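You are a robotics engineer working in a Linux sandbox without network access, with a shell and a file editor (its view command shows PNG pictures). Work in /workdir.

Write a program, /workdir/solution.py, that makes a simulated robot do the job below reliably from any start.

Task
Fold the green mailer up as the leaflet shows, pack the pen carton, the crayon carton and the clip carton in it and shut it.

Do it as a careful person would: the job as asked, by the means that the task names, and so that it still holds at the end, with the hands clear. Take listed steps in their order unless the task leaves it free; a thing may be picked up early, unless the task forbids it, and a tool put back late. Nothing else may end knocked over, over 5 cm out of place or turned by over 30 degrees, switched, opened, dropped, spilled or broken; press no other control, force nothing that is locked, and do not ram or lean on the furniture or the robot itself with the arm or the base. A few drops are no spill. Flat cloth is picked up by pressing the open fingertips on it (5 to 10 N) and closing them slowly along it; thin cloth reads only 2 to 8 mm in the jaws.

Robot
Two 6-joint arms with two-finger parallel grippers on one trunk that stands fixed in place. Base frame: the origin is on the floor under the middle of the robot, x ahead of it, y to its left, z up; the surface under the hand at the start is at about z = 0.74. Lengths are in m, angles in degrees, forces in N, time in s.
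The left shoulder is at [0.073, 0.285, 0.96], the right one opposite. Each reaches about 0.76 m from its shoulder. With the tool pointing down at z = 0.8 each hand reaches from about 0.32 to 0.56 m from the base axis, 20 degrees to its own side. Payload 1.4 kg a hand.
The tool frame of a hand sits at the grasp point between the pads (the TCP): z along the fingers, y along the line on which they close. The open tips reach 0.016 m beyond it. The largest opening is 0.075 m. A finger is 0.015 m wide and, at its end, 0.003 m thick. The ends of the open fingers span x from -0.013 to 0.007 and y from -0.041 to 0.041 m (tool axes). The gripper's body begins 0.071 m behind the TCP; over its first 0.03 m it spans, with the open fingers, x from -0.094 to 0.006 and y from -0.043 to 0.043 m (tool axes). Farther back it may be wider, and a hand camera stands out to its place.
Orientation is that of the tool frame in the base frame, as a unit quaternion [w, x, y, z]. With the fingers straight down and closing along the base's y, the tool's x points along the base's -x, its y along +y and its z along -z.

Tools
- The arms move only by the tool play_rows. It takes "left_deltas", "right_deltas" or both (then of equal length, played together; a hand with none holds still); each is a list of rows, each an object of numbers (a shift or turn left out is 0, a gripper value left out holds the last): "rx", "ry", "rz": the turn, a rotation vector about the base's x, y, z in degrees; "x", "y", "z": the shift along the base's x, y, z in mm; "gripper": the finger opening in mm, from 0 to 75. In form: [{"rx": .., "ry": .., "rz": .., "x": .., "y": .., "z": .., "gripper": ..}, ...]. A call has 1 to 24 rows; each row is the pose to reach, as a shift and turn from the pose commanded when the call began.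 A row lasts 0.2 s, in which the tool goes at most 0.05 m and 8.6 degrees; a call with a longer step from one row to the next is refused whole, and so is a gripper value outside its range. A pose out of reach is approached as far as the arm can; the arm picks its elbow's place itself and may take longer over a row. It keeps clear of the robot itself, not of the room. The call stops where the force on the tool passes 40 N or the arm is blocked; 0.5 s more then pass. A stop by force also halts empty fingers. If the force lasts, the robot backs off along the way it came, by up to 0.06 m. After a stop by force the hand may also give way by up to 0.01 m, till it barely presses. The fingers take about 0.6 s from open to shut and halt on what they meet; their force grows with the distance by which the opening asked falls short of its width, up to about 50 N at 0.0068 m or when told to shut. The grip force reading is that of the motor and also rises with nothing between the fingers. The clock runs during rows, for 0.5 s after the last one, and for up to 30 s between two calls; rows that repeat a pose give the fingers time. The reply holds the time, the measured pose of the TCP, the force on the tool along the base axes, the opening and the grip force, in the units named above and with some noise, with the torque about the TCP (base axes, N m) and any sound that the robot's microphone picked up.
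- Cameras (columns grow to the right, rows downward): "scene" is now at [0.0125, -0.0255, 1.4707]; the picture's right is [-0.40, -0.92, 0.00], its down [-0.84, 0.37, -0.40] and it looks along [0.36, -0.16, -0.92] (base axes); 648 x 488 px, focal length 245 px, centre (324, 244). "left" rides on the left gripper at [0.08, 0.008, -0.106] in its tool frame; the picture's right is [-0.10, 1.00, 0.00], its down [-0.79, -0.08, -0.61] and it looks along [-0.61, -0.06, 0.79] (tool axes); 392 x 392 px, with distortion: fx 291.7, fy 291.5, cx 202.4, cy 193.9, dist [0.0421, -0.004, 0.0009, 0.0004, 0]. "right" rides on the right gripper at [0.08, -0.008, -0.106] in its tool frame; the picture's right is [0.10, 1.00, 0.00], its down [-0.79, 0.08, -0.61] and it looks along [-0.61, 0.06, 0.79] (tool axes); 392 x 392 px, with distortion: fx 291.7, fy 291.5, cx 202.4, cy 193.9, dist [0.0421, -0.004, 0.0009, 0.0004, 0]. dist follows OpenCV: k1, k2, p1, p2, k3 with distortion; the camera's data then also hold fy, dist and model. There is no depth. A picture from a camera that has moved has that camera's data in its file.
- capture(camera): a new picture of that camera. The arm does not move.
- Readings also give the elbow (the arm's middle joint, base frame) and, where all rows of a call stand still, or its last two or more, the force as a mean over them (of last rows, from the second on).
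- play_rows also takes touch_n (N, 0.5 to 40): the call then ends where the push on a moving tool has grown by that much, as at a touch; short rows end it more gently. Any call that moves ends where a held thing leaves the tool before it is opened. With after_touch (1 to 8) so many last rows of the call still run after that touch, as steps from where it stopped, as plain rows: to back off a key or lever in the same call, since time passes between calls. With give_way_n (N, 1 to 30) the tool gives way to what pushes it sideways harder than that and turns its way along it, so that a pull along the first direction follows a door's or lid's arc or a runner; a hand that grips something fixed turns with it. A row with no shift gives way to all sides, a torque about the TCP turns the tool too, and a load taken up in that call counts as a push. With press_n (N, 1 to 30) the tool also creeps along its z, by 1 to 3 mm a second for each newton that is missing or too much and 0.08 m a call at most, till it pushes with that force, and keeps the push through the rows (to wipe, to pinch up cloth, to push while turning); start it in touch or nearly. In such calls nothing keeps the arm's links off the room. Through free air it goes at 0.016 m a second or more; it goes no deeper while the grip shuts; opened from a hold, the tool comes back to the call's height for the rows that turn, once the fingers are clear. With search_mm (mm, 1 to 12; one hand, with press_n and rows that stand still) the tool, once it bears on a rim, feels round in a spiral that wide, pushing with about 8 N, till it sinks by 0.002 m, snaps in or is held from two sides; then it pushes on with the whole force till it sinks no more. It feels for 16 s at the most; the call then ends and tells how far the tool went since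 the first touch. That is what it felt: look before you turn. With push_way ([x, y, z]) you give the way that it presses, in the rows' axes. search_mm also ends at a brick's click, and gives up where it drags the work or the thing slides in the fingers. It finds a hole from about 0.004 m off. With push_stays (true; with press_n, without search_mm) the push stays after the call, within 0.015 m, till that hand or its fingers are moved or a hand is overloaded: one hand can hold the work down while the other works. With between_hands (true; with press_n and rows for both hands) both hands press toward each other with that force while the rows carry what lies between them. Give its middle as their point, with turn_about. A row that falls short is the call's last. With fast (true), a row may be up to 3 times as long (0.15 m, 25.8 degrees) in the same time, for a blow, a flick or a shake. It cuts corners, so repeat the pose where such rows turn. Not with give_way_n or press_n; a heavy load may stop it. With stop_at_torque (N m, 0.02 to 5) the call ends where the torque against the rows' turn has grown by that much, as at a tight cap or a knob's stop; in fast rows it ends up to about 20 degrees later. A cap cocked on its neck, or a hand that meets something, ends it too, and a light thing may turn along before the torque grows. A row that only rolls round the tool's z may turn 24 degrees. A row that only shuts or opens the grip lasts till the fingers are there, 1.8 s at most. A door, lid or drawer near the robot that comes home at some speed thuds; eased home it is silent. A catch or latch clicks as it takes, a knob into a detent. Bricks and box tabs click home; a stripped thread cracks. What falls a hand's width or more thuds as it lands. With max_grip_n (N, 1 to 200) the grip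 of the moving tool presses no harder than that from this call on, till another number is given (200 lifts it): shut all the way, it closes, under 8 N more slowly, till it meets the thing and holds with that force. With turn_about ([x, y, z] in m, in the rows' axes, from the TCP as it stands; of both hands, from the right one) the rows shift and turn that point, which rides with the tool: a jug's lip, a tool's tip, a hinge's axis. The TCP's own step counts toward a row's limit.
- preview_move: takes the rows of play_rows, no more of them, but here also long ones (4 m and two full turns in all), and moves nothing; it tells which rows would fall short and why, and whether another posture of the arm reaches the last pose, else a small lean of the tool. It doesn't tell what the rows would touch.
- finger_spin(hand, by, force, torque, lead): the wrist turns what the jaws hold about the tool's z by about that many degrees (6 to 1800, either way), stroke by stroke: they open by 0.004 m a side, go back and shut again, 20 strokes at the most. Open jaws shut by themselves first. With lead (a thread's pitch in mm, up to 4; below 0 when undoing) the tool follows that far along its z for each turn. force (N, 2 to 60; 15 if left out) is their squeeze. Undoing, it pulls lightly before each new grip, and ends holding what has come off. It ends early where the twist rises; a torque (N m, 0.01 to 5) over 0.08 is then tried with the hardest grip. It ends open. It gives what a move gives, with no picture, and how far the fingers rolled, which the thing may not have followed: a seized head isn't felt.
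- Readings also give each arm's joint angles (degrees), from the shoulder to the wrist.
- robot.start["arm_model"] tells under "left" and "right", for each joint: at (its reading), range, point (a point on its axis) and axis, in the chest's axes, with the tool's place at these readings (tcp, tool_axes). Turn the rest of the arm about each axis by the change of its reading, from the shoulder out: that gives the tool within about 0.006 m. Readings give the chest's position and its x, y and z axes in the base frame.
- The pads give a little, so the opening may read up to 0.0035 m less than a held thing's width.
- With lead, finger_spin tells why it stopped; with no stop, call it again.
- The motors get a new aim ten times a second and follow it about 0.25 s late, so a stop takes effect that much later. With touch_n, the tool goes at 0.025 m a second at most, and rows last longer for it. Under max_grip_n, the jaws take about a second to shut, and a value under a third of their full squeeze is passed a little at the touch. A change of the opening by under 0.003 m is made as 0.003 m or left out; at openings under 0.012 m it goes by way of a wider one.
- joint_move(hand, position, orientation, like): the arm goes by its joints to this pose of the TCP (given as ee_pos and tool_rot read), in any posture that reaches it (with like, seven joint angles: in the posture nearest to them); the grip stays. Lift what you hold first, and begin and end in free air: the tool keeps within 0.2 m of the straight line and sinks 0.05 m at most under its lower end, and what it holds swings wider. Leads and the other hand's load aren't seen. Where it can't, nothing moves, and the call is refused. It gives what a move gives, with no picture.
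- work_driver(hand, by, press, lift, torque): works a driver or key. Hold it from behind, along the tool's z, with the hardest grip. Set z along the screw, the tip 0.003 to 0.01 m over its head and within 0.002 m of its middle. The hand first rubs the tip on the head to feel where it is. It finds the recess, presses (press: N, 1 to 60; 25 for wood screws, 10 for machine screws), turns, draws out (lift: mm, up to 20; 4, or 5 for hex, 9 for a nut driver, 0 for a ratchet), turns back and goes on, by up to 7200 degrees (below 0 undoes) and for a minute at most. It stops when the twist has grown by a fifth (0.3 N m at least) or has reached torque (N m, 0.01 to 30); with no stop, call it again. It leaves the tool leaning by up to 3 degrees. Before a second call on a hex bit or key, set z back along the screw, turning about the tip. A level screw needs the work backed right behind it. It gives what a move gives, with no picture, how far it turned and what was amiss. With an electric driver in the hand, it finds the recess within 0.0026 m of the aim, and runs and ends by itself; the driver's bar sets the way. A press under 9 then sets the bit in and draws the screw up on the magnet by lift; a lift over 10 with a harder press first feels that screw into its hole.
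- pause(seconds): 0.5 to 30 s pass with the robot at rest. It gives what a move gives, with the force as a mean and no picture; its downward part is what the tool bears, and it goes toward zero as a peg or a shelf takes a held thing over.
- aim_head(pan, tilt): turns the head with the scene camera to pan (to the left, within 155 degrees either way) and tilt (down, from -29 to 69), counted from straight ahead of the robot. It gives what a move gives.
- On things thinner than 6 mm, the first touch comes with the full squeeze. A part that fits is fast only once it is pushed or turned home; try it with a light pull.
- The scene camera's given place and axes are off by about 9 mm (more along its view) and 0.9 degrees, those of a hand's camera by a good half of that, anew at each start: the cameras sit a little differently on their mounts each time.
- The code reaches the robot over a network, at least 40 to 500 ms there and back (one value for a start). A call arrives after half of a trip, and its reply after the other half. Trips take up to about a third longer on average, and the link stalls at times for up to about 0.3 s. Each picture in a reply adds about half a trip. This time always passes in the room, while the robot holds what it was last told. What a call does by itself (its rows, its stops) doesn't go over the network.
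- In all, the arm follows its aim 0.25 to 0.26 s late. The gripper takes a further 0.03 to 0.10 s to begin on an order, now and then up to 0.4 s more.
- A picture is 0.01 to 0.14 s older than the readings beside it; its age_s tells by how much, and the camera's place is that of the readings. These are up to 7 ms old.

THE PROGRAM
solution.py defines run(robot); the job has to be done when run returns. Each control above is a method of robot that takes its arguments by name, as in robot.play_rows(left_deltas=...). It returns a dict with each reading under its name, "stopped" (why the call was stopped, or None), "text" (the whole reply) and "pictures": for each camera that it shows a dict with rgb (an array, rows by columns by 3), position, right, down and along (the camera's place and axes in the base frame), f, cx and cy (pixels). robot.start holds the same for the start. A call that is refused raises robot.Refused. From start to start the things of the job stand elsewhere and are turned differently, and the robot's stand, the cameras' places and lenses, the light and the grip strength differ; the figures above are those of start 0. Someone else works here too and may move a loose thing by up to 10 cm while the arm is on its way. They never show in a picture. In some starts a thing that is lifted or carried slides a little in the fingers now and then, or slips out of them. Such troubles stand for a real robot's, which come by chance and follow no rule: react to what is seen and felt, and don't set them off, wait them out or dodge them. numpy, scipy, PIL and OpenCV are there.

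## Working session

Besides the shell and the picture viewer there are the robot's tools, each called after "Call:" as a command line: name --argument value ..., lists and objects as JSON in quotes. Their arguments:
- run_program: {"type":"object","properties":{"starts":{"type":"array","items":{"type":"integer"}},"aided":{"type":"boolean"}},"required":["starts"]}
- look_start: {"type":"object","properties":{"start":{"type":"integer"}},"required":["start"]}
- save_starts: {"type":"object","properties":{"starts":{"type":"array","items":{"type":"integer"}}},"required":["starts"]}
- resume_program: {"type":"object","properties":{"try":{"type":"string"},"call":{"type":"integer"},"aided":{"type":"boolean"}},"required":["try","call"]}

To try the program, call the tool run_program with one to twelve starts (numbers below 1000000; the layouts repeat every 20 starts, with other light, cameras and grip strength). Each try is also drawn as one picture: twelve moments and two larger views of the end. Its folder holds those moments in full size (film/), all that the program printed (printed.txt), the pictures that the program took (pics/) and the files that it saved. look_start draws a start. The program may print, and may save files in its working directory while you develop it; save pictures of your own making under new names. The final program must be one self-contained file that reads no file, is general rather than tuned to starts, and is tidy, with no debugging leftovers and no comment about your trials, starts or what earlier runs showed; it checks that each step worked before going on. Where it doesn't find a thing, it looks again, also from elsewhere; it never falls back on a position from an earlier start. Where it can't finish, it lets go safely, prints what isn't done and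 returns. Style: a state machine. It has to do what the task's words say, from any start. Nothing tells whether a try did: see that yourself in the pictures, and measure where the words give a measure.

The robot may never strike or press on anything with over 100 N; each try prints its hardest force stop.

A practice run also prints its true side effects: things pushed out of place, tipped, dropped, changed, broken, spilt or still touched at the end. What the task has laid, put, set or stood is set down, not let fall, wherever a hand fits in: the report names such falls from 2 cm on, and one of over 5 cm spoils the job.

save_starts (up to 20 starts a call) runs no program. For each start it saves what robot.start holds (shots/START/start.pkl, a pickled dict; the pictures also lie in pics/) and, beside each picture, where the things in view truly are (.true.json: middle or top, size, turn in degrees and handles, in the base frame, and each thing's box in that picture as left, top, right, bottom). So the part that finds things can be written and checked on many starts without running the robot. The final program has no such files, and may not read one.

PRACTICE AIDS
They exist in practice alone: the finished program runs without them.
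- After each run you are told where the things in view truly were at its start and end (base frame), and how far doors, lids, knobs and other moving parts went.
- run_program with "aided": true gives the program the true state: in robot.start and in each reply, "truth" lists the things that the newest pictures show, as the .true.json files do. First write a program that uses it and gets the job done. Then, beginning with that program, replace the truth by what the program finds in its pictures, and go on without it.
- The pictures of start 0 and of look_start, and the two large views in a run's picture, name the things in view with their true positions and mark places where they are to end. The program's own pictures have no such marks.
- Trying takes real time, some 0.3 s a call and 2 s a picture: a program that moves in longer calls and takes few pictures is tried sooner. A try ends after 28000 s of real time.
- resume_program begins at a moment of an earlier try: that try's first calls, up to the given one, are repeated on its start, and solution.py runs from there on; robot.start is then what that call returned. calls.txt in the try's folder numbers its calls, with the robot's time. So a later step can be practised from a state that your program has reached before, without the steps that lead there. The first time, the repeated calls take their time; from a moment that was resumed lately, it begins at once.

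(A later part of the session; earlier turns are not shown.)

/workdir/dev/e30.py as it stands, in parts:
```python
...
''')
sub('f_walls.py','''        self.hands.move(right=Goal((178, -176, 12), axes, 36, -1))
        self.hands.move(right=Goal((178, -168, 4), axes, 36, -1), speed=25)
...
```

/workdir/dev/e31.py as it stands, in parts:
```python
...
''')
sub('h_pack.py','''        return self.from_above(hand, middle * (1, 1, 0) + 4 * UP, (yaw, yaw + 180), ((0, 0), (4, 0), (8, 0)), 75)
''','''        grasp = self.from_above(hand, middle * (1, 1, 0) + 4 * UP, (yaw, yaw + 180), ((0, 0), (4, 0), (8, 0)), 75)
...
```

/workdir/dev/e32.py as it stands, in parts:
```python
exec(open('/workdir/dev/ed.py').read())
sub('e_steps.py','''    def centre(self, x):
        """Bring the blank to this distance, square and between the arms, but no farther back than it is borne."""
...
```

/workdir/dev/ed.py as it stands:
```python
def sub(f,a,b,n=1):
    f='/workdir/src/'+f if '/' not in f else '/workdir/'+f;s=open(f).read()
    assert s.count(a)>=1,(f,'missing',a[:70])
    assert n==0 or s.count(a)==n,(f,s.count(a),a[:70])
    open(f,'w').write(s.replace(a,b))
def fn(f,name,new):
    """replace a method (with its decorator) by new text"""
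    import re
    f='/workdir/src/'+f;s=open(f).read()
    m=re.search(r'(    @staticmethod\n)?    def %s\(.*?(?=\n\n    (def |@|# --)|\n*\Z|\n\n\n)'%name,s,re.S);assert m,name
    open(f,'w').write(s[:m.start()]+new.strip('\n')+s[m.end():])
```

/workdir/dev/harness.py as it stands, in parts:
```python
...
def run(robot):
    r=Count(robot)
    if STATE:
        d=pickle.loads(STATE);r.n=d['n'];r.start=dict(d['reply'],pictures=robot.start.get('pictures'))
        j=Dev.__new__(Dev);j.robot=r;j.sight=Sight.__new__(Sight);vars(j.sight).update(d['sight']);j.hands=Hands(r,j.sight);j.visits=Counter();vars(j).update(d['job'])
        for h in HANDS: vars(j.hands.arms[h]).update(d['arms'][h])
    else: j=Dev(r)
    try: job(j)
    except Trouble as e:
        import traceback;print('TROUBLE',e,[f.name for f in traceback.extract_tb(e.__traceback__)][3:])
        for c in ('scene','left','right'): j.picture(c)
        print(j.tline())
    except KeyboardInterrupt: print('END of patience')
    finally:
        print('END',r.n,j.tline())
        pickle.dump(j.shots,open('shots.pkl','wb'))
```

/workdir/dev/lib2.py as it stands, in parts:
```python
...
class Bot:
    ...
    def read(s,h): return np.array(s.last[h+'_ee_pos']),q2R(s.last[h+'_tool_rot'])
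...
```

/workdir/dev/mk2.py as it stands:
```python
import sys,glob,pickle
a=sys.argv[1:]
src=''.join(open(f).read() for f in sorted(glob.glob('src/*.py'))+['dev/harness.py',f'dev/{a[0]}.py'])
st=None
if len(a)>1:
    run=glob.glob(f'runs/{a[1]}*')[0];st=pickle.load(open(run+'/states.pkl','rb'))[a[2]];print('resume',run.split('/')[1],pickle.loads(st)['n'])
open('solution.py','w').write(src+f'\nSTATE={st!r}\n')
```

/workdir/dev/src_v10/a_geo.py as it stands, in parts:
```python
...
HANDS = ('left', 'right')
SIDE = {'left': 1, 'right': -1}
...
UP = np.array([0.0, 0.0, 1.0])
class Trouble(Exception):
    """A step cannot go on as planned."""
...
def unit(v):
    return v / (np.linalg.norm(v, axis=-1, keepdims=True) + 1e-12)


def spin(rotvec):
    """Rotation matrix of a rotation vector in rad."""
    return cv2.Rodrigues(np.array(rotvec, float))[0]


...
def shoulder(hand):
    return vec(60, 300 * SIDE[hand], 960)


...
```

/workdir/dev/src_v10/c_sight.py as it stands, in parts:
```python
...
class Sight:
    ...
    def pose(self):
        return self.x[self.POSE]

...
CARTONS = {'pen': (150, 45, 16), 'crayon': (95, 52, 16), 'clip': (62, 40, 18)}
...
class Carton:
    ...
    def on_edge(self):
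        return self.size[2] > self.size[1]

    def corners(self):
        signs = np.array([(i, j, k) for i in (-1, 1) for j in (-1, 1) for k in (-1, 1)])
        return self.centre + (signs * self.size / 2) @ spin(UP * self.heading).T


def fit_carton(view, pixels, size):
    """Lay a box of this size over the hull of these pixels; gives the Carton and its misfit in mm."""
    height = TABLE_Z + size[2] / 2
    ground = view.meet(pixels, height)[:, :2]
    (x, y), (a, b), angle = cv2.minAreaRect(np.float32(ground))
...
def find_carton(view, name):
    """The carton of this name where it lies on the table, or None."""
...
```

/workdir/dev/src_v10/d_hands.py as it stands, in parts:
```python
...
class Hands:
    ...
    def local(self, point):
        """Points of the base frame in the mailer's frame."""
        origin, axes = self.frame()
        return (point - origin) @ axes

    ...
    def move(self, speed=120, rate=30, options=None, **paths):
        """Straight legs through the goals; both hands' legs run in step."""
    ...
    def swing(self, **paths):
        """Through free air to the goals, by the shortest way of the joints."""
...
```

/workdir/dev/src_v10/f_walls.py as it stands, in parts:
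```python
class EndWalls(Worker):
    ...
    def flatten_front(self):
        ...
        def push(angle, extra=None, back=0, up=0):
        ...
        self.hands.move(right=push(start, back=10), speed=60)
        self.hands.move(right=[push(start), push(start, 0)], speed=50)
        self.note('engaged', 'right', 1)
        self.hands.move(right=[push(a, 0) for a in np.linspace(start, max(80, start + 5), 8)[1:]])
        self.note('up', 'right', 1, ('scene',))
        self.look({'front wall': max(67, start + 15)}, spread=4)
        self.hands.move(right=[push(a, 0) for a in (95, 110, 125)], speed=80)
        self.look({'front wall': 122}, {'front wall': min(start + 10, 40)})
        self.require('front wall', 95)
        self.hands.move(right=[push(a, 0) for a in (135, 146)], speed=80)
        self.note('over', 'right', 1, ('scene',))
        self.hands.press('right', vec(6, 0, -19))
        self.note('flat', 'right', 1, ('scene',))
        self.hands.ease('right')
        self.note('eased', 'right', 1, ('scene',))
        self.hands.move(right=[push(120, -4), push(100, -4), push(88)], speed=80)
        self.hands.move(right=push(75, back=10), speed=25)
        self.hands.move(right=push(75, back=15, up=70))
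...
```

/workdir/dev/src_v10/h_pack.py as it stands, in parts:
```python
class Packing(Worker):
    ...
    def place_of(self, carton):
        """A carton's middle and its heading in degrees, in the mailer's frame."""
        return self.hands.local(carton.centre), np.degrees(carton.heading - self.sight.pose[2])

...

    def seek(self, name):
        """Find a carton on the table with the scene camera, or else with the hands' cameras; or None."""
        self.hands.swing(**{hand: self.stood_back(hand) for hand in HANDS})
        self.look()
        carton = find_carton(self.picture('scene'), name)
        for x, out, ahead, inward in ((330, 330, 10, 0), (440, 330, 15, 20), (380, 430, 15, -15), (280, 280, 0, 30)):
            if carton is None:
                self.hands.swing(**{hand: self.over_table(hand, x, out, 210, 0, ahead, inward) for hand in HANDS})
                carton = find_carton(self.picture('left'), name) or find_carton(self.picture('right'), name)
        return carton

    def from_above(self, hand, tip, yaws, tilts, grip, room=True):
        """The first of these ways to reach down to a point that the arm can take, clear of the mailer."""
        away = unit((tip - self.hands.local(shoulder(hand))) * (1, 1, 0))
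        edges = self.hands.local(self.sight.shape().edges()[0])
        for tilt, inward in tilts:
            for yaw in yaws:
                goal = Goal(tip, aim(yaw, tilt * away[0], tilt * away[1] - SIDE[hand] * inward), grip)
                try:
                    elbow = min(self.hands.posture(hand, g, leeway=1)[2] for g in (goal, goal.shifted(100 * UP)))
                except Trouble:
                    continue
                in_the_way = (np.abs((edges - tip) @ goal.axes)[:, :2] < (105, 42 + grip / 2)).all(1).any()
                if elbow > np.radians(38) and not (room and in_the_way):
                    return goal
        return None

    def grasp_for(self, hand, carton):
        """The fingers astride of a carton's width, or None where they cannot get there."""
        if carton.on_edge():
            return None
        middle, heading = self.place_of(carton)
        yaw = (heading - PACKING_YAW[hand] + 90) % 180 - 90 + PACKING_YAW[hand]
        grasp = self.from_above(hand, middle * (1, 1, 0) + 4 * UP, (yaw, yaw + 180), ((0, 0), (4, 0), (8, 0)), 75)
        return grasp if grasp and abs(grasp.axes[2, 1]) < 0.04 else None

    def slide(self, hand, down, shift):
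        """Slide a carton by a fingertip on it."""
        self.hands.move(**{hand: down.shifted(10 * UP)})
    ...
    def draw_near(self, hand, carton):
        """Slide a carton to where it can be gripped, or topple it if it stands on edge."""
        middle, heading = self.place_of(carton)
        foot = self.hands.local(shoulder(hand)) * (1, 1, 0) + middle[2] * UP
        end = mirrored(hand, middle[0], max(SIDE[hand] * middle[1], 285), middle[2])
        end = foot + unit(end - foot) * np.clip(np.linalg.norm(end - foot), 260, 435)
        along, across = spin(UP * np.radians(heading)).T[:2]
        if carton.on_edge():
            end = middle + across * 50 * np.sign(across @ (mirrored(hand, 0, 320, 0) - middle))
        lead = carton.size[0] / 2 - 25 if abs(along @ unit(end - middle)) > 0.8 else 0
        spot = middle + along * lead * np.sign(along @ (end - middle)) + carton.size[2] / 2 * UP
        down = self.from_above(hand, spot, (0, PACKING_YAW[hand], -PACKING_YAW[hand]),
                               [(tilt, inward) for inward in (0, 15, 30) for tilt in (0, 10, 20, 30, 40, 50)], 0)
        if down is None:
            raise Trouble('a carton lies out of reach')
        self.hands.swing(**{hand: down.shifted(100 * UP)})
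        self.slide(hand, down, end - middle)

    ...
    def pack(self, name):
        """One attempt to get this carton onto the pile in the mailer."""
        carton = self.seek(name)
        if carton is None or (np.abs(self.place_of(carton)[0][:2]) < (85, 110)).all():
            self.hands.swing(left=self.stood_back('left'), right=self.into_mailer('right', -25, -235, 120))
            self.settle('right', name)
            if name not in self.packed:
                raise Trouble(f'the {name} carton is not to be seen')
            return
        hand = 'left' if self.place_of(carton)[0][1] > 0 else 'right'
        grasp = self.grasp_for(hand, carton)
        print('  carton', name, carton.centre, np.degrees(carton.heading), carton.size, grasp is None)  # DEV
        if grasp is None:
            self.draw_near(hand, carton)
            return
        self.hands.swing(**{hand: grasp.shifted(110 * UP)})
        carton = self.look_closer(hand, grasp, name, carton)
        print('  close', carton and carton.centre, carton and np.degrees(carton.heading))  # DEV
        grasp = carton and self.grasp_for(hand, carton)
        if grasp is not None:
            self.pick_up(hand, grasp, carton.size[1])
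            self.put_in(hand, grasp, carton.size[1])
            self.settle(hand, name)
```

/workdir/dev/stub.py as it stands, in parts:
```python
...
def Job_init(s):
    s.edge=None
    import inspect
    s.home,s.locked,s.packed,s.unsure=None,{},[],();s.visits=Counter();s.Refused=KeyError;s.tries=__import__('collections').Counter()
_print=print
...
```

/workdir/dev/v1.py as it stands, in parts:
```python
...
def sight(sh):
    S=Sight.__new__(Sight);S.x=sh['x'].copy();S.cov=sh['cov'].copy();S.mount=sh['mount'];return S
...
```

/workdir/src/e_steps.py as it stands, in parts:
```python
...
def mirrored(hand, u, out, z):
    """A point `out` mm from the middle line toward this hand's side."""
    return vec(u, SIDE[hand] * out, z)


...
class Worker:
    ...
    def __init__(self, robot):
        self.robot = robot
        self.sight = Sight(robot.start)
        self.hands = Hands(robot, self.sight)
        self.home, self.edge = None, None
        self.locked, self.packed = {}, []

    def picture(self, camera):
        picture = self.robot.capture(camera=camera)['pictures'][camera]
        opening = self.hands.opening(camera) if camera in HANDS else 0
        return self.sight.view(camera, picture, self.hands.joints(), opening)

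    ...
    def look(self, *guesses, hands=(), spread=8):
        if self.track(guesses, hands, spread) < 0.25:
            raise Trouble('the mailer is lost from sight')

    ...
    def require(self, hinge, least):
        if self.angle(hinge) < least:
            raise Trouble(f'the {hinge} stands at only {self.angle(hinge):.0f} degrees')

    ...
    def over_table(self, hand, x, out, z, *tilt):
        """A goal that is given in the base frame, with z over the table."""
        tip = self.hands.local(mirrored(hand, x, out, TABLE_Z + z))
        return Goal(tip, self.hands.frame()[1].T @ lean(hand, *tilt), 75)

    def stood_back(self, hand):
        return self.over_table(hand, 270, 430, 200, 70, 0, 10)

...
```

```bash
cd /workdir; cat dev/ed.py; cat > /tmp/e.py <<'E'
exec(open('/workdir/dev/ed.py').read())
sub('f_walls.py',"""        self.require('front wall', 95)
        self.hands.move(right=[push(a, 0) for a in (135, 146)], speed=80)""","""        self.require('front wall', 55)                    # from above, all steeper angles look alike
        self.hands.move(right=[push(a, 0) for a in (135, 146)], speed=45)""")
sub('c_sight.py',"""        return self.centre + (signs * self.size / 2) @ spin(UP * self.heading).T
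""","""        return self.centre + (signs * self.size / 2) @ spin(UP * self.heading).T

    def footprint(self):
        \"\"\"Points that cover the place where it lies.\"\"\"
        shares = np.mgrid[-0.5:0.5:15j, -0.5:0.5:5j, 0:1].reshape(3, -1).T
        return self.centre + (shares * self.size) @ spin(UP * self.heading).T
""")
fn('h_pack.py','seek','''    def seek(self, name):
        """Find a carton on the table with the scene camera, or else with the hands' cameras; or None."""
        self.hands.swing(**{hand: self.stood_back(hand) for hand in HANDS})
        self.look()
        view = self.picture('scene')
        found = {other: find_carton(view, other) for other in CARTONS if other not in self.packed}
        carton = found.pop(name)
        self.neighbours = [other for other in found.values() if other]
        for x, out, ahead, inward in ((330, 330, 10, 0), (440, 330, 15, 20), (380, 430, 15, -15), (280, 280, 0, 30)):
            if carton is None:
                self.hands.swing(**{hand: self.over_table(hand, x, out, 210, 0, ahead, inward) for hand in HANDS})
                carton = find_carton(self.picture('left'), name) or find_carton(self.picture('right'), name)
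        return carton

    def crowded(self, carton, places, along, across):
        """For each of these places of a carton's middle, whether another carton comes this near to it."""
        axes, near = spin(UP * np.radians(self.place_of(carton)[1])), np.zeros(len(places), bool)
        for other in self.neighbours:
            offsets = (self.hands.local(other.footprint()) - places[:, None]) @ axes
            near |= (np.abs(offsets[..., :2]) < (along, across)).all(2).any(1)
        return near

    def free_place(self, hand, carton):
        """A place close by, within the arm's easy reach, where the fingers have room round this carton."""
        middle, (length, width, _) = self.place_of(carton)[0], carton.size
        ends = middle + np.mgrid[-300:301:15, -300:301:15, 0:1].reshape(3, -1).T
        reach = np.linalg.norm((ends - self.hands.local(shoulder(hand)))[:, :2], axis=1)
        way, out = np.linalg.norm(ends - middle, axis=1), SIDE[hand] * ends[:, 1]
        on_table = ends[:, 0] + self.sight.pose[0] > self.edge + 100
        fit = (reach > 260) & (reach < 440) & (out > 280) & (way > 25) & on_table
        if not fit.any():
            raise Trouble('a carton lies out of reach')
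        ends, cost = ends[fit], (way + 0.2 * np.abs(out - 310) + 0.1 * np.abs(reach - 380))[fit]
        cost += 150 * self.crowded(carton, ends, 45, 68)
        for share in (0.25, 0.5, 0.75, 1):
            cost += 40 * self.crowded(carton, middle + share * (ends - middle), length / 2 + 4, width / 2 + 4)
        return ends[cost.argmin()]
''')
sub('h_pack.py',"""        if carton.on_edge():
            return None
        middle, heading = self.place_of(carton)
""","""        middle, heading = self.place_of(carton)
        if carton.on_edge() or self.crowded(carton, middle[None], 28, 48)[0]:
            return None
""")
sub('h_pack.py',"""        foot = self.hands.local(shoulder(hand)) * (1, 1, 0) + middle[2] * UP
        end = mirrored(hand, middle[0], max(SIDE[hand] * middle[1], 285), middle[2])
        end = foot + unit(end - foot) * np.clip(np.linalg.norm(end - foot), 260, 435)
        along, across = spin(UP * np.radians(heading)).T[:2]
        if carton.on_edge():
            end = middle + across * 50 * np.sign(across @ (mirrored(hand, 0, 320, 0) - middle))
""","""        along, across = spin(UP * np.radians(heading)).T[:2]
        if carton.on_edge():
            end = middle + across * 50 * np.sign(across @ (mirrored(hand, 0, 320, 0) - middle))
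        else:
            end = self.free_place(hand, carton)
""")
sub('h_pack.py',"""        if grasp is None:
            self.draw_near(hand, carton)
            return
""","""        if grasp is None or self.grasps_tried[name] > 1:
            self.grasps_tried[name] = 0
            self.draw_near(hand, carton)
            return
        self.grasps_tried[name] += 1
""")
sub('e_steps.py',"""        self.locked, self.packed = {}, []
""","""        self.locked, self.packed = {}, []
        self.neighbours, self.grasps_tried = [], Counter()
""")
E
python3 /tmp/e.py; sed -i "s/s.home,s.locked,s.packed,s.unsure=None,{},\[\],()/s.neighbours=[];s.grasps_tried=Counter();s.home,s.locked,s.packed,s.unsure=None,{},[],()/" dev/stub.py; sed -i "s/j.visits=Counter();vars/j.visits=Counter();j.neighbours=[];j.grasps_tried=Counter();vars/" dev/harness.py; time python3 dev/stub.py "range(20)" 2>&1 | cut -c1-170
```

```text
def sub(f,a,b,n=1):
    f='/workdir/src/'+f if '/' not in f else '/workdir/'+f;s=open(f).read()
    assert s.count(a)>=1,(f,'missing',a[:70])
    assert n==0 or s.count(a)==n,(f,s.count(a),a[:70])
    open(f,'w').write(s.replace(a,b))
def fn(f,name,new):
    """replace a method (with its decorator) by new text"""
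    import re
    f='/workdir/src/'+f;s=open(f).read()
    m=re.search(r'(    @staticmethod\n)?    def %s\(.*?(?=\n\n    (def |@|# --)|\n*\Z|\n\n\n)'%name,s,re.S);assert m,name
    open(f,'w').write(s[:m.start()]+new.strip('\n')+s[m.end():])
== 0 rows 2297 drawn 1 []
   state_crease_walls>lift_back gap:5
   state_ears>grip_back l low:18
== 1 rows 2191 drawn 0 []
== 2 rows 2183 drawn 0 []
   state_crease_walls>lift_back gap:1
== 3 rows 2188 drawn 1 []
   state_crease_walls>lift_back gap:3
== 4 rows 2241 drawn 1 []
== 5 rows 2242 drawn 1 []
== 6 rows 2243 drawn 1 []
== 7 rows 2238 drawn 1 []
== 8 rows 2245 drawn 1 []
== 9 rows 2319 drawn 2 []
   state_crease_walls>lift_back gap:6
== 10 rows 2180 drawn 0 []
== 11 rows 2183 drawn 0 []
== 12 rows 2187 drawn 0 []
== 13 rows 2172 drawn 0 []
== 14 rows 2190 drawn 0 []
== 15 rows 2181 drawn 0 []
== 16 rows 2223 drawn 1 []
== 17 rows 2255 drawn 0 []
== 18 rows 2257 drawn 1 []
== 19 rows 2239 drawn 1 []
real	3m13.278s
user	3m4.864s
sys	0m0.786s
```

```bash
cd /workdir; python3 dev/mk2.py full
```

```text
(no output)
```

Call:
run_program --starts '[3003,3009,3008,4000,4004,4005]' --aided true

```text
start 3003: the program crashed; ended at 496 s after 356 calls; force stops 0; side effects: none; picture: runs/110_start3003/film.png
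truly, at the start (base frame, m): green mailer middle [0.359, 0.006, 0.741], turned -87.0 degrees; pen carton middle [0.6, 0.289, 0.748], turned -71.0 degrees; green mailer inside top [0.363, 0.006, 0.743], turned -87.0 degrees; crayon carton middle [0.398, 0.34, 0.748], turned -80.0 degrees; clip carton middle [0.422, -0.344, 0.749], turned -72.0 degrees; green mailer left inner wall middle [0.347, 0.224, 0.741], turned to 0.0 degrees (shut 90.0, open 0.0); green mailer right front ear middle [0.275, -0.124, 0.741], turned to -0.0 degrees (shut 90.0, open 0.0); green mailer right outer wall middle [0.367, -0.134, 0.741], turned to -0.0 degrees (shut 90.0, open 0.0); green mailer left wall top middle [0.349, 0.185, 0.741], turned to 0.0 degrees (shut 90.0, open 0.0); green mailer right wall top middle [0.369, -0.174, 0.741], turned to 0.0 degrees (shut 90.0, open 0.0); green mailer left outer wall middle [0.351, 0.146, 0.741], turned to -0.0 degrees (shut 90.0, open 0.0); green mailer front wall middle [0.266, 0.001, 0.741], turned to -0.0 degrees (shut 90.0, open 0.0); green mailer right inner wall middle [0.371, -0.213, 0.741], turned to 0.0 degrees (shut 90.0, open 0.0); green mailer left back ear middle [0.444, 0.136, 0.741], turned to 0.0 degrees (shut 90.0, open 0.0); green mailer right back ear middle [0.458, -0.114, 0.741], turned to 0.0 degrees (shut 90.0, open 0.0); green mailer left front ear middle [0.261, 0.126, 0.741], turned to -0.0 degrees (shut 90.0, open 0.0)
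truly, at the end (base frame, m): green mailer middle [0.358, -0.024, 0.741], turned -92.0 degrees; pen carton middle [0.501, 0.265, 0.748], turned -71.0 degrees; green mailer inside top [0.362, -0.024, 0.743], turned -92.0 degrees; crayon carton middle [0.406, 0.337, 0.748], turned -79.0 degrees; clip carton middle [0.422, -0.344, 0.749], turned -72.0 degrees; green mailer left lid wing middle [0.429, 0.093, 0.868], turned to 1.1 degrees (shut 90.0, open 0.0); green mailer left back ear middle [0.392, 0.075, 0.777], turned to 89.6 degrees (shut 90.0, open 0.0); green mailer left wall top middle [0.36, 0.076, 0.815], turned to 87.8 degrees (shut 90.0, open 0.0); green mailer left outer wall middle [0.36, 0.079, 0.778], turned to 89.6 degrees (shut 90.0, open 0.0); green mailer left inner wall middle [0.36, 0.072, 0.779], turned to 91.6 degrees (shut 90.0, open 0.0); green mailer lid middle [0.426, -0.026, 0.868], turned to -10.4 degrees (shut 90.0, open 0.0); green mailer tuck flap middle [0.443, -0.027, 0.954], turned to -0.9 degrees (shut 90.0, open 0.0); green mailer back wall middle [0.415, -0.026, 0.778], turned to 89.1 degrees (shut 90.0, open 0.0); green mailer right lid wing middle [0.416, -0.144, 0.869], turned to 14.8 degrees (shut 90.0, open 0.0); green mailer front wall middle [0.301, -0.023, 0.778], turned to 89.8 degrees (shut 90.0, open 0.0); green mailer right wall top middle [0.355, -0.124, 0.815], turned to 88.3 degrees (shut 90.0, open 0.0)
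truly, parts that move: green mailer left inner wall turns from 90 (shut) to 0 (open) degrees: 0 at the start, -0.1 to 110.4 on the way, 91.6 at the end; green mailer right front ear turns from 90 (shut) to 0 (open) degrees: -0 at the start, -68.1 to 172 on the way, 89.6 at the end; green mailer right outer wall turns from 90 (shut) to 0 (open) degrees: -0 at the start, -0 to 90.6 on the way, 89.6 at the end; green mailer left wall top turns from 90 (shut) to 0 (open) degrees: 0 at the start, -0.1 to 98.7 on the way, 87.8 at the end; green mailer right wall top turns from 90 (shut) to 0 (open) degrees: 0 at the start, -0.1 to 99 on the way, 88.3 at the end; green mailer left outer wall turns from 90 (shut) to 0 (open) degrees: -0 at the start, -0 to 90.5 on the way, 89.6 at the end; green mailer front wall turns from 90 (shut) to 0 (open) degrees: -0 at the start, -0 to 158.4 on the way, 89.8 at the end; green mailer right inner wall turns from 90 (shut) to 0 (open) degrees: 0 at the start, 0 to 106.4 on the way, 91.2 at the end
END 356 
Traceback (most recent call last):
  File "solution.py", line 2219, in run
    try: job(j)
         ~~~^^^
  File "solution.py", line 2230, in job
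    j.run()
    ~~~~~^^
  File "solution.py", line 2139, in run
    self.ckpt(state)
    ~~~~~~~~~^^^^^^^
  File "solution.py", line 2177, in ckpt
    s.states[name]=pickle.dumps(dict(n=s.robot.n,sight=vars(s.sight),arms={h:vars(a) for h,a in s.hands.arms.items()},reply=dict(s.hands.reply,pictures=None,truth=None),job=d))
                   ~~~~~~~~~~~~^^^^^^^^^^^^^^^^^^^^^^^^^^^^^^^^^^^^^^^^^^^^^^^^^^^^^^^^^^^^^^^^^^^^^^^^^^^^^^^^^^^^^^^^^^^^^^^^^^^^^^^^^^^^^^^^^^^^^^^^^^^^^^^^^^^^^^^^^^^^^^^^^
_pickle.PicklingError: Can't pickle <class '<run_path>.Carton'>: import of module '<run_path>' failed

start 3009: the program crashed; ended at 496 s after 390 calls; force stops 0; side effects: none; picture: runs/110_start3009/film.png
truly, at the start (base frame, m): green mailer middle [0.443, -0.155, 0.741], turned -96.0 degrees; pen carton middle [0.658, 0.149, 0.748], turned -81.0 degrees; green mailer inside top [0.447, -0.155, 0.743], turned -96.0 degrees; crayon carton middle [0.446, 0.18, 0.748], turned -109.0 degrees; clip carton middle [0.455, -0.49, 0.749], turned -90.0 degrees; green mailer right front ear middle [0.34, -0.27, 0.741], turned to -0.0 degrees (shut 90.0, open 0.0); green mailer front wall middle [0.351, -0.146, 0.741], turned to 0.0 degrees (shut 90.0, open 0.0); green mailer left front ear middle [0.364, -0.021, 0.741], turned to -0.0 degrees (shut 90.0, open 0.0); green mailer right outer wall middle [0.43, -0.294, 0.741], turned to -0.0 degrees (shut 90.0, open 0.0); green mailer right wall top middle [0.426, -0.334, 0.741], turned to 0.0 degrees (shut 90.0, open 0.0); green mailer right inner wall middle [0.422, -0.373, 0.741], turned to 0.0 degrees (shut 90.0, open 0.0); green mailer left wall top middle [0.461, 0.024, 0.741], turned to 0.0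 degrees (shut 90.0, open 0.0); green mailer left outer wall middle [0.457, -0.015, 0.741], turned to -0.0 degrees (shut 90.0, open 0.0); green mailer left inner wall middle [0.464, 0.063, 0.741], turned to 0.0 degrees (shut 90.0, open 0.0); green mailer right back ear middle [0.522, -0.288, 0.741], turned to 0.0 degrees (shut 90.0, open 0.0); green mailer back wall middle [0.536, -0.164, 0.741], turned to -0.0 degrees (shut 90.0, open 0.0)
truly, at the end (base frame, m): green mailer middle [0.354, -0.079, 0.741], turned -92.0 degrees; pen carton middle [0.487, 0.199, 0.748], turned -78.0 degrees; green mailer inside top [0.358, -0.079, 0.743], turned -92.0 degrees; crayon carton middle [0.417, 0.294, 0.748], turned -115.0 degrees; clip carton middle [0.455, -0.49, 0.749], turned -90.0 degrees; green mailer left lid wing middle [0.426, 0.038, 0.868], turned to 0.8 degrees (shut 90.0, open 0.0); green mailer left wall top middle [0.357, 0.022, 0.815], turned to 88.5 degrees (shut 90.0, open 0.0); green mailer left outer wall middle [0.357, 0.025, 0.778], turned to 89.6 degrees (shut 90.0, open 0.0); green mailer left inner wall middle [0.357, 0.018, 0.779], turned to 91.0 degrees (shut 90.0, open 0.0); green mailer lid middle [0.423, -0.081, 0.868], turned to -11.0 degrees (shut 90.0, open 0.0); green mailer right lid wing middle [0.412, -0.198, 0.869], turned to 16.0 degrees (shut 90.0, open 0.0); green mailer tuck flap middle [0.441, -0.081, 0.954], turned to -1.0 degrees (shut 90.0, open 0.0); green mailer right wall top middle [0.352, -0.179, 0.815], turned to 89.7 degrees (shut 90.0, open 0.0); green mailer back wall middle [0.411, -0.08, 0.778], turned to 89.3 degrees (shut 90.0, open 0.0); yellow t-shirt middle [0.578, 0.479, 0.772], its own corners (two of the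 hem, then the upper outer ends) [[0.499, 0.475, 0.741], [0.571, 0.483, 0.741], [0.627, 0.381, 0.741], [0.523, 0.556, 0.741]], the middle of its top edge [0.662, 0.457, 0.745], 21% lying open; green mailer right front ear middle [0.32, -0.178, 0.777], turned to 89.6 degrees (shut 90.0, open 0.0)
truly, parts that move: green mailer right front ear turns from 90 (shut) to 0 (open) degrees: -0 at the start, -68.9 to 172 on the way, 89.6 at the end; green mailer front wall turns from 90 (shut) to 0 (open) degrees: 0 at the start, 0 to 158.6 on the way, 89.5 at the end; green mailer left front ear turns from 90 (shut) to 0 (open) degrees: -0 at the start, -68.9 to 172 on the way, 89.5 at the end; green mailer right outer wall turns from 90 (shut) to 0 (open) degrees: -0 at the start, -0 to 90.6 on the way, 89.6 at the end; green mailer right wall top turns from 90 (shut) to 0 (open) degrees: 0 at the start, -0.1 to 99 on the way, 89.7 at the end; green mailer right inner wall turns from 90 (shut) to 0 (open) degrees: 0 at the start, -0.1 to 104.9 on the way, 89.8 at the end; green mailer left wall top turns from 90 (shut) to 0 (open) degrees: 0 at the start, -0.1 to 98.9 on the way, 88.5 at the end; green mailer left outer wall turns from 90 (shut) to 0 (open) degrees: -0 at the start, -0 to 90.4 on the way, 89.6 at the end
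END 390 
Traceback (most recent call last):
  File "solution.py", line 2219, in run
    try: job(j)
         ~~~^^^
  File "solution.py", line 2230, in job
    j.run()
    ~~~~~^^
  File "solution.py", line 2139, in run
    self.ckpt(state)
    ~~~~~~~~~^^^^^^^
  File "solution.py", line 2177, in ckpt
    s.states[name]=pickle.dumps(dict(n=s.robot.n,sight=vars(s.sight),arms={h:vars(a) for h,a in s.hands.arms.items()},reply=dict(s.hands.reply,pictures=None,truth=None),job=d))
                   ~~~~~~~~~~~~^^^^^^^^^^^^^^^^^^^^^^^^^^^^^^^^^^^^^^^^^^^^^^^^^^^^^^^^^^^^^^^^^^^^^^^^^^^^^^^^^^^^^^^^^^^^^^^^^^^^^^^^^^^^^^^^^^^^^^^^^^^^^^^^^^^^^^^^^^^^^^^^^
_pickle.PicklingError: Can't pickle <class '<run_path>.Carton'>: import of module '<run_path>' failed

start 3008: the program crashed; ended at 504 s after 363 calls; force stops 0; side effects: none; picture: runs/110_start3008/film.png
truly, at the start (base frame, m): green mailer middle [0.373, -0.047, 0.741], turned -86.0 degrees; pen carton middle [0.566, 0.187, 0.748], turned -64.0 degrees; green mailer inside top [0.377, -0.047, 0.743], turned -86.0 degrees; crayon carton middle [0.404, 0.281, 0.748], turned -97.0 degrees; clip carton middle [0.422, -0.38, 0.749], turned -116.0 degrees; green mailer left wall top middle [0.36, 0.132, 0.741], turned to 0.0 degrees (shut 90.0, open 0.0); green mailer left outer wall middle [0.363, 0.093, 0.741], turned to -0.0 degrees (shut 90.0, open 0.0); green mailer left front ear middle [0.272, 0.071, 0.741], turned to -0.0 degrees (shut 90.0, open 0.0); green mailer left inner wall middle [0.357, 0.172, 0.741], turned to 0.0 degrees (shut 90.0, open 0.0); green mailer left back ear middle [0.455, 0.085, 0.741], turned to 0.0 degrees (shut 90.0, open 0.0); green mailer right front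 ear middle [0.291, -0.179, 0.741], turned to -0.0 degrees (shut 90.0, open 0.0); green mailer right outer wall middle [0.383, -0.187, 0.741], turned to -0.0 degrees (shut 90.0, open 0.0); green mailer front wall middle [0.28, -0.054, 0.741], turned to 0.0 degrees (shut 90.0, open 0.0); green mailer right wall top middle [0.386, -0.226, 0.741], turned to 0.0 degrees (shut 90.0, open 0.0); green mailer right inner wall middle [0.389, -0.265, 0.741], turned to 0.0 degrees (shut 90.0, open 0.0); green mailer back wall middle [0.466, -0.04, 0.741], turned to -0.0 degrees (shut 90.0, open 0.0)
truly, at the end (base frame, m): green mailer middle [0.366, -0.077, 0.741], turned -93.0 degrees; pen carton middle [0.504, 0.201, 0.748], turned -44.0 degrees; green mailer inside top [0.37, -0.077, 0.743], turned -93.0 degrees; crayon carton middle [0.4, 0.283, 0.748], turned -98.0 degrees; clip carton middle [0.422, -0.38, 0.749], turned -116.0 degrees; green mailer left lid wing middle [0.441, 0.038, 0.868], turned to 1.3 degrees (shut 90.0, open 0.0); green mailer left wall top middle [0.372, 0.023, 0.815], turned to 86.7 degrees (shut 90.0, open 0.0); green mailer left back ear middle [0.404, 0.021, 0.777], turned to 89.6 degrees (shut 90.0, open 0.0); green mailer left outer wall middle [0.372, 0.026, 0.778], turned to 89.6 degrees (shut 90.0, open 0.0); green mailer left inner wall middle [0.372, 0.019, 0.779], turned to 92.8 degrees (shut 90.0, open 0.0); green mailer right lid wing middle [0.423, -0.199, 0.869], turned to 13.7 degrees (shut 90.0, open 0.0); green mailer right wall top middle [0.361, -0.177, 0.815], turned to 88.6 degrees (shut 90.0, open 0.0); green mailer lid middle [0.435, -0.081, 0.868], turned to -11.0 degrees (shut 90.0, open 0.0); green mailer right front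 ear middle [0.329, -0.175, 0.777], turned to 89.6 degrees (shut 90.0, open 0.0); green mailer right outer wall middle [0.361, -0.18, 0.778], turned to 89.6 degrees (shut 90.0, open 0.0); green mailer back wall middle [0.423, -0.08, 0.778], turned to 89.0 degrees (shut 90.0, open 0.0)
truly, parts that move: green mailer left wall top turns from 90 (shut) to 0 (open) degrees: 0 at the start, -0.1 to 98.5 on the way, 86.7 at the end; green mailer left outer wall turns from 90 (shut) to 0 (open) degrees: -0 at the start, -0 to 90.5 on the way, 89.6 at the end; green mailer left front ear turns from 90 (shut) to 0 (open) degrees: -0 at the start, -53.4 to 172 on the way, 89.6 at the end; green mailer left inner wall turns from 90 (shut) to 0 (open) degrees: 0 at the start, -0.1 to 106 on the way, 92.8 at the end; green mailer left back ear turns from 90 (shut) to 0 (open) degrees: 0 at the start, -3.4 to 172 on the way, 89.6 at the end; green mailer right front ear turns from 90 (shut) to 0 (open) degrees: -0 at the start, -53.4 to 172 on the way, 89.6 at the end; green mailer right outer wall turns from 90 (shut) to 0 (open) degrees: -0 at the start, -0 to 90.7 on the way, 89.6 at the end; green mailer front wall turns from 90 (shut) to 0 (open) degrees: 0 at the start, 0 to 153.9 on the way, 89 at the end
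END 363 
Traceback (most recent call last):
  File "solution.py", line 2219, in run
    try: job(j)
         ~~~^^^
  File "solution.py", line 2230, in job
    j.run()
    ~~~~~^^
  File "solution.py", line 2139, in run
    self.ckpt(state)
    ~~~~~~~~~^^^^^^^
  File "solution.py", line 2177, in ckpt
    s.states[name]=pickle.dumps(dict(n=s.robot.n,sight=vars(s.sight),arms={h:vars(a) for h,a in s.hands.arms.items()},reply=dict(s.hands.reply,pictures=None,truth=None),job=d))
                   ~~~~~~~~~~~~^^^^^^^^^^^^^^^^^^^^^^^^^^^^^^^^^^^^^^^^^^^^^^^^^^^^^^^^^^^^^^^^^^^^^^^^^^^^^^^^^^^^^^^^^^^^^^^^^^^^^^^^^^^^^^^^^^^^^^^^^^^^^^^^^^^^^^^^^^^^^^^^^
_pickle.PicklingError: Can't pickle <class '<run_path>.Carton'>: import of module '<run_path>' failed

start 4000: the program crashed; ended at 595 s after 427 calls; force stops 1, the hardest at 40 N; side effects: none; picture: runs/110_start4000/film.png
truly, at the start (base frame, m): green mailer middle [0.251, -0.135, 0.741], turned -78.0 degrees; pen carton middle [0.467, 0.143, 0.748], turned -126.0 degrees; green mailer inside top [0.255, -0.134, 0.743], turned -78.0 degrees; crayon carton middle [0.331, 0.182, 0.748], turned -78.0 degrees; clip carton middle [0.324, -0.485, 0.749], turned -90.0 degrees; green mailer left wall top middle [0.213, 0.041, 0.741], turned to 0.0 degrees (shut 90.0, open 0.0); green mailer left back ear middle [0.314, 0.007, 0.741], turned to 0.0 degrees (shut 90.0, open 0.0); green mailer left inner wall middle [0.205, 0.079, 0.741], turned to 0.0 degrees (shut 90.0, open 0.0); green mailer left outer wall middle [0.222, 0.002, 0.741], turned to -0.0 degrees (shut 90.0, open 0.0); green mailer right outer wall middle [0.281, -0.272, 0.741], turned to -0.0 degrees (shut 90.0, open 0.0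); green mailer right wall top middle [0.29, -0.311, 0.741], turned to 0.0 degrees (shut 90.0, open 0.0); green mailer right inner wall middle [0.298, -0.349, 0.741], turned to 0.0 degrees (shut 90.0, open 0.0); green mailer left lid wing middle [0.406, 0.02, 0.741], turned to 0.0 degrees (shut 90.0, open 0.0); green mailer right front ear middle [0.189, -0.277, 0.741], turned to -0.0 degrees (shut 90.0, open 0.0); green mailer right back ear middle [0.368, -0.238, 0.741], turned to 0.0 degrees (shut 90.0, open 0.0); green mailer back wall middle [0.342, -0.115, 0.741], turned to -0.0 degrees (shut 90.0, open 0.0)
truly, at the end (base frame, m): green mailer middle [0.369, -0.083, 0.741], turned -92.0 degrees; pen carton middle [0.504, 0.198, 0.748], turned -123.0 degrees; green mailer inside top [0.373, -0.083, 0.743], turned -92.0 degrees; crayon carton middle [0.411, 0.285, 0.748], turned -7.0 degrees; clip carton middle [0.324, -0.485, 0.749], turned -90.0 degrees; green mailer left lid wing middle [0.439, 0.034, 0.868], turned to 1.1 degrees (shut 90.0, open 0.0); green mailer left back ear middle [0.403, 0.016, 0.777], turned to 89.6 degrees (shut 90.0, open 0.0); green mailer left wall top middle [0.372, 0.018, 0.815], turned to 89.2 degrees (shut 90.0, open 0.0); green mailer left outer wall middle [0.372, 0.021, 0.778], turned to 89.6 degrees (shut 90.0, open 0.0); green mailer left inner wall middle [0.371, 0.014, 0.779], turned to 90.3 degrees (shut 90.0, open 0.0); yellow t-shirt middle [0.428, 0.479, 0.772], its own corners (two of the hem, then the upper outer ends) [[0.349, 0.475, 0.741], [0.421, 0.483, 0.741], [0.477, 0.381, 0.741], [0.373, 0.556, 0.741]], the middle of its top edge [0.512, 0.457, 0.745], 21% lying open; green mailer lid middle [0.436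, -0.085, 0.869], turned to -9.4 degrees (shut 90.0, open 0.0); green mailer right lid wing middle [0.426, -0.203, 0.869], turned to 13.5 degrees (shut 90.0, open 0.0); green mailer right wall top middle [0.366, -0.183, 0.815], turned to 89.5 degrees (shut 90.0, open 0.0); green mailer tuck flap middle [0.452, -0.085, 0.955], turned to -0.9 degrees (shut 90.0, open 0.0); green mailer back wall middle [0.426, -0.084, 0.778], turned to 89.1 degrees (shut 90.0, open 0.0)
truly, parts that move: green mailer left wall top turns from 90 (shut) to 0 (open) degrees: 0 at the start, -0.1 to 98.7 on the way, 89.2 at the end; green mailer left back ear turns from 90 (shut) to 0 (open) degrees: 0 at the start, -3.4 to 172 on the way, 89.6 at the end; green mailer left inner wall turns from 90 (shut) to 0 (open) degrees: 0 at the start, 0 to 98.9 on the way, 90.3 at the end; green mailer left outer wall turns from 90 (shut) to 0 (open) degrees: -0 at the start, -0 to 90.5 on the way, 89.6 at the end; green mailer right outer wall turns from 90 (shut) to 0 (open) degrees: -0 at the start, -0 to 90.7 on the way, 89.6 at the end; green mailer right wall top turns from 90 (shut) to 0 (open) degrees: 0 at the start, 0 to 98.8 on the way, 89.5 at the end; green mailer right inner wall turns from 90 (shut) to 0 (open) degrees: 0 at the start, 0 to 98.3 on the way, 89.9 at the end; green mailer left lid wing turns from 90 (shut) to 0 (open) degrees: 0 at the start, 0 to 1.3 on the way, 1.1 at the end
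Trouble in "left side": a move was broken off: stopped in row 5 (left hand): the force on the tool passed its limit at 40 N (the readings are from after the stop); the co
END 427 
Traceback (most recent call last):
  File "solution.py", line 2219, in run
    try: job(j)
         ~~~^^^
  File "solution.py", line 2230, in job
    j.run()
    ~~~~~^^
  File "solution.py", line 2139, in run
    self.ckpt(state)
    ~~~~~~~~~^^^^^^^
  File "solution.py", line 2177, in ckpt
    s.states[name]=pickle.dumps(dict(n=s.robot.n,sight=vars(s.sight),arms={h:vars(a) for h,a in s.hands.arms.items()},reply=dict(s.hands.reply,pictures=None,truth=None),job=d))
                   ~~~~~~~~~~~~^^^^^^^^^^^^^^^^^^^^^^^^^^^^^^^^^^^^^^^^^^^^^^^^^^^^^^^^^^^^^^^^^^^^^^^^^^^^^^^^^^^^^^^^^^^^^^^^^^^^^^^^^^^^^^^^^^^^^^^^^^^^^^^^^^^^^^^^^^^^^^^^^
_pickle.PicklingError: Can't pickle <class '<run_path>.Carton'>: import of module '<run_path>' failed

start 4004: the program crashed; ended at 510 s after 351 calls; force stops 0; side effects: none; picture: runs/110_start4004/film.png
truly, at the start (base frame, m): green mailer middle [0.368, 0.064, 0.741], turned -85.0 degrees; pen carton middle [0.608, 0.336, 0.748], turned -65.0 degrees; green mailer inside top [0.372, 0.064, 0.743], turned -85.0 degrees; crayon carton middle [0.433, 0.381, 0.748], turned -100.0 degrees; clip carton middle [0.434, -0.289, 0.749], turned -73.0 degrees; green mailer right front ear middle [0.289, -0.069, 0.741], turned to -0.0 degrees (shut 90.0, open 0.0); green mailer left wall top middle [0.351, 0.243, 0.741], turned to 0.0 degrees (shut 90.0, open 0.0); green mailer left inner wall middle [0.347, 0.282, 0.741], turned to 0.0 degrees (shut 90.0, open 0.0); green mailer left outer wall middle [0.355, 0.203, 0.741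], turned to -0.0 degrees (shut 90.0, open 0.0); green mailer left front ear middle [0.265, 0.18, 0.741], turned to -0.0 degrees (shut 90.0, open 0.0); green mailer front wall middle [0.276, 0.055, 0.741], turned to 0.0 degrees (shut 90.0, open 0.0); green mailer right outer wall middle [0.381, -0.076, 0.741], turned to -0.0 degrees (shut 90.0, open 0.0); green mailer right wall top middle [0.385, -0.115, 0.741], turned to 0.0 degrees (shut 90.0, open 0.0); green mailer left back ear middle [0.448, 0.197, 0.741], turned to 0.0 degrees (shut 90.0, open 0.0); green mailer right inner wall middle [0.389, -0.154, 0.741], turned to 0.0 degrees (shut 90.0, open 0.0); green mailer right back ear middle [0.471, -0.052, 0.741], turned to 0.0 degrees (shut 90.0, open 0.0)
truly, at the end (base frame, m): green mailer middle [0.358, 0.035, 0.741], turned -89.0 degrees; pen carton middle [0.438, 0.531, 0.748], turned -59.0 degrees; green mailer inside top [0.362, 0.035, 0.743], turned -89.0 degrees; crayon carton middle [0.435, 0.396, 0.748], turned -77.0 degrees; clip carton middle [0.434, -0.289, 0.749], turned -73.0 degrees; yellow t-shirt middle [0.528, 0.679, 0.772], its own corners (two of the hem, then the upper outer ends) [[0.449, 0.675, 0.741], [0.521, 0.683, 0.741], [0.577, 0.581, 0.741], [0.473, 0.756, 0.741]], the middle of its top edge [0.612, 0.657, 0.745], 21% lying open; green mailer right lid wing middle [0.42, -0.082, 0.869], turned to 13.2 degrees (shut 90.0, open 0.0); green mailer right wall top middle [0.36, -0.065, 0.815], turned to 86.9 degrees (shut 90.0, open 0.0); green mailer right front ear middle [0.328, -0.065, 0.776], turned to 89.5 degrees (shut 90.0, open 0.0); sealed card mailer middle [0.616, -0.351, 0.744], turned -96.0 degrees; green mailer right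 outer wall middle [0.36, -0.068, 0.778], turned to 89.6 degrees (shut 90.0, open 0.0); green mailer right inner wall middle [0.359, -0.061, 0.779], turned to 92.5 degrees (shut 90.0, open 0.0); green mailer left lid wing middle [0.423, 0.155, 0.868], turned to 0.7 degrees (shut 90.0, open 0.0); green mailer right back ear middle [0.391, -0.064, 0.777], turned to 89.5 degrees (shut 90.0, open 0.0); green mailer left wall top middle [0.357, 0.135, 0.815], turned to 88.2 degrees (shut 90.0, open 0.0); green mailer left outer wall middle [0.357, 0.139, 0.778], turned to 89.6 degrees (shut 90.0, open 0.0)
truly, parts that move: green mailer right front ear turns from 90 (shut) to 0 (open) degrees: -0 at the start, -69.5 to 172 on the way, 89.5 at the end; green mailer left wall top turns from 90 (shut) to 0 (open) degrees: 0 at the start, 0 to 98.4 on the way, 88.2 at the end; green mailer left inner wall turns from 90 (shut) to 0 (open) degrees: 0 at the start, 0 to 106.1 on the way, 91.2 at the end; green mailer left outer wall turns from 90 (shut) to 0 (open) degrees: -0 at the start, -0.3 to 90.6 on the way, 89.6 at the end; green mailer left front ear turns from 90 (shut) to 0 (open) degrees: -0 at the start, -69.5 to 172 on the way, 89.5 at the end; green mailer front wall turns from 90 (shut) to 0 (open) degrees: 0 at the start, 0 to 158.8 on the way, 90.3 at the end; green mailer right outer wall turns from 90 (shut) to 0 (open) degrees: -0 at the start, -0.6 to 90.6 on the way, 89.6 at the end; green mailer right wall top turns from 90 (shut) to 0 (open) degrees: 0 at the start, -0.1 to 98.9 on the way, 86.9 at the end
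END 351 
Traceback (most recent call last):
  File "solution.py", line 2219, in run
    try: job(j)
         ~~~^^^
  File "solution.py", line 2230, in job
    j.run()
    ~~~~~^^
  File "solution.py", line 2139, in run
    self.ckpt(state)
    ~~~~~~~~~^^^^^^^
  File "solution.py", line 2177, in ckpt
    s.states[name]=pickle.dumps(dict(n=s.robot.n,sight=vars(s.sight),arms={h:vars(a) for h,a in s.hands.arms.items()},reply=dict(s.hands.reply,pictures=None,truth=None),job=d))
                   ~~~~~~~~~~~~^^^^^^^^^^^^^^^^^^^^^^^^^^^^^^^^^^^^^^^^^^^^^^^^^^^^^^^^^^^^^^^^^^^^^^^^^^^^^^^^^^^^^^^^^^^^^^^^^^^^^^^^^^^^^^^^^^^^^^^^^^^^^^^^^^^^^^^^^^^^^^^^^
_pickle.PicklingError: Can't pickle <class '<run_path>.Carton'>: import of module '<run_path>' failed

start 4005: the program crashed; ended at 627 s after 367 calls; force stops 0; side effects: none; picture: runs/110_start4005/film.png
truly, at the start (base frame, m): green mailer middle [0.351, -0.099, 0.741], turned -91.0 degrees; pen carton middle [0.555, 0.154, 0.748], turned -116.0 degrees; green mailer inside top [0.355, -0.1, 0.743], turned -91.0 degrees; crayon carton middle [0.366, 0.229, 0.748], turned -93.0 degrees; clip carton middle [0.36, -0.447, 0.749], turned -84.0 degrees; green mailer left front ear middle [0.261, 0.027, 0.741], turned to -0.0 degrees (shut 90.0, open 0.0); green mailer left outer wall middle [0.353, 0.041, 0.741], turned to -0.0 degrees (shut 90.0, open 0.0); green mailer left wall top middle [0.354, 0.08, 0.741], turned to 0.0 degrees (shut 90.0, open 0.0); green mailer left inner wall middle [0.354, 0.12, 0.741], turned to 0.0 degrees (shut 90.0, open 0.0); green mailer front wall middle [0.258, -0.098, 0.741], turned to 0.0 degrees (shut 90.0, open 0.0); green mailer right front ear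 middle [0.257, -0.223, 0.741], turned to -0.0 degrees (shut 90.0, open 0.0); green mailer right outer wall middle [0.348, -0.239, 0.741], turned to -0.0 degrees (shut 90.0, open 0.0); green mailer right wall top middle [0.348, -0.279, 0.741], turned to 0.0 degrees (shut 90.0, open 0.0); green mailer left back ear middle [0.444, 0.024, 0.741], turned to 0.0 degrees (shut 90.0, open 0.0); green mailer back wall middle [0.444, -0.101, 0.741], turned to -0.0 degrees (shut 90.0, open 0.0); green mailer right back ear middle [0.44, -0.226, 0.741], turned to 0.0 degrees (shut 90.0, open 0.0)
truly, at the end (base frame, m): green mailer middle [0.362, -0.076, 0.741], turned -90.0 degrees; pen carton middle [0.485, 0.207, 0.748], turned -117.0 degrees; green mailer inside top [0.366, -0.077, 0.743], turned -90.0 degrees; crayon carton middle [0.369, 0.288, 0.748], turned -93.0 degrees; clip carton middle [0.36, -0.447, 0.749], turned -84.0 degrees; green mailer left lid wing middle [0.43, 0.042, 0.868], turned to 1.2 degrees (shut 90.0, open 0.0); green mailer left back ear middle [0.395, 0.023, 0.777], turned to 89.5 degrees (shut 90.0, open 0.0); green mailer left wall top middle [0.363, 0.024, 0.815], turned to 87.6 degrees (shut 90.0, open 0.0); green mailer left outer wall middle [0.363, 0.027, 0.778], turned to 89.6 degrees (shut 90.0, open 0.0); green mailer left inner wall middle [0.363, 0.02, 0.779], turned to 91.8 degrees (shut 90.0, open 0.0); green mailer lid middle [0.43, -0.077, 0.869], turned to -9.7 degrees (shut 90.0, open 0.0); green mailer right lid wing middle [0.422, -0.195, 0.869], turned to 15.3 degrees (shut 90.0, open 0.0); green mailer tuck flap middle [0.446, -0.077, 0.955], turned to -0.9 degrees (shut 90.0, open 0.0); green mailer back wall middle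 [0.419, -0.077, 0.778], turned to 89.2 degrees (shut 90.0, open 0.0); green mailer right wall top middle [0.361, -0.177, 0.815], turned to 89.2 degrees (shut 90.0, open 0.0); green mailer right outer wall middle [0.361, -0.18, 0.778], turned to 89.6 degrees (shut 90.0, open 0.0)
truly, parts that move: green mailer left front ear turns from 90 (shut) to 0 (open) degrees: -0 at the start, -66.4 to 172 on the way, 89.5 at the end; green mailer left outer wall turns from 90 (shut) to 0 (open) degrees: -0 at the start, -0 to 90.5 on the way, 89.6 at the end; green mailer left wall top turns from 90 (shut) to 0 (open) degrees: 0 at the start, 0 to 98.9 on the way, 87.6 at the end; green mailer left inner wall turns from 90 (shut) to 0 (open) degrees: 0 at the start, 0 to 109.2 on the way, 91.8 at the end; green mailer front wall turns from 90 (shut) to 0 (open) degrees: 0 at the start, 0 to 157.3 on the way, 90.4 at the end; green mailer right front ear turns from 90 (shut) to 0 (open) degrees: -0 at the start, -66.4 to 172 on the way, 89.5 at the end; green mailer right outer wall turns from 90 (shut) to 0 (open) degrees: -0 at the start, -0 to 90.5 on the way, 89.6 at the end; green mailer right wall top turns from 90 (shut) to 0 (open) degrees: 0 at the start, 0 to 97.9 on the way, 89.2 at the end
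END 367 
Traceback (most recent call last):
  File "solution.py", line 2219, in run
    try: job(j)
         ~~~^^^
  File "solution.py", line 2230, in job
    j.run()
    ~~~~~^^
  File "solution.py", line 2139, in run
    self.ckpt(state)
    ~~~~~~~~~^^^^^^^
  File "solution.py", line 2177, in ckpt
    s.states[name]=pickle.dumps(dict(n=s.robot.n,sight=vars(s.sight),arms={h:vars(a) for h,a in s.hands.arms.items()},reply=dict(s.hands.reply,pictures=None,truth=None),job=d))
                   ~~~~~~~~~~~~^^^^^^^^^^^^^^^^^^^^^^^^^^^^^^^^^^^^^^^^^^^^^^^^^^^^^^^^^^^^^^^^^^^^^^^^^^^^^^^^^^^^^^^^^^^^^^^^^^^^^^^^^^^^^^^^^^^^^^^^^^^^^^^^^^^^^^^^^^^^^^^^^
_pickle.PicklingError: Can't pickle <class '<run_path>.Carton'>: import of module '<run_path>' failed
```

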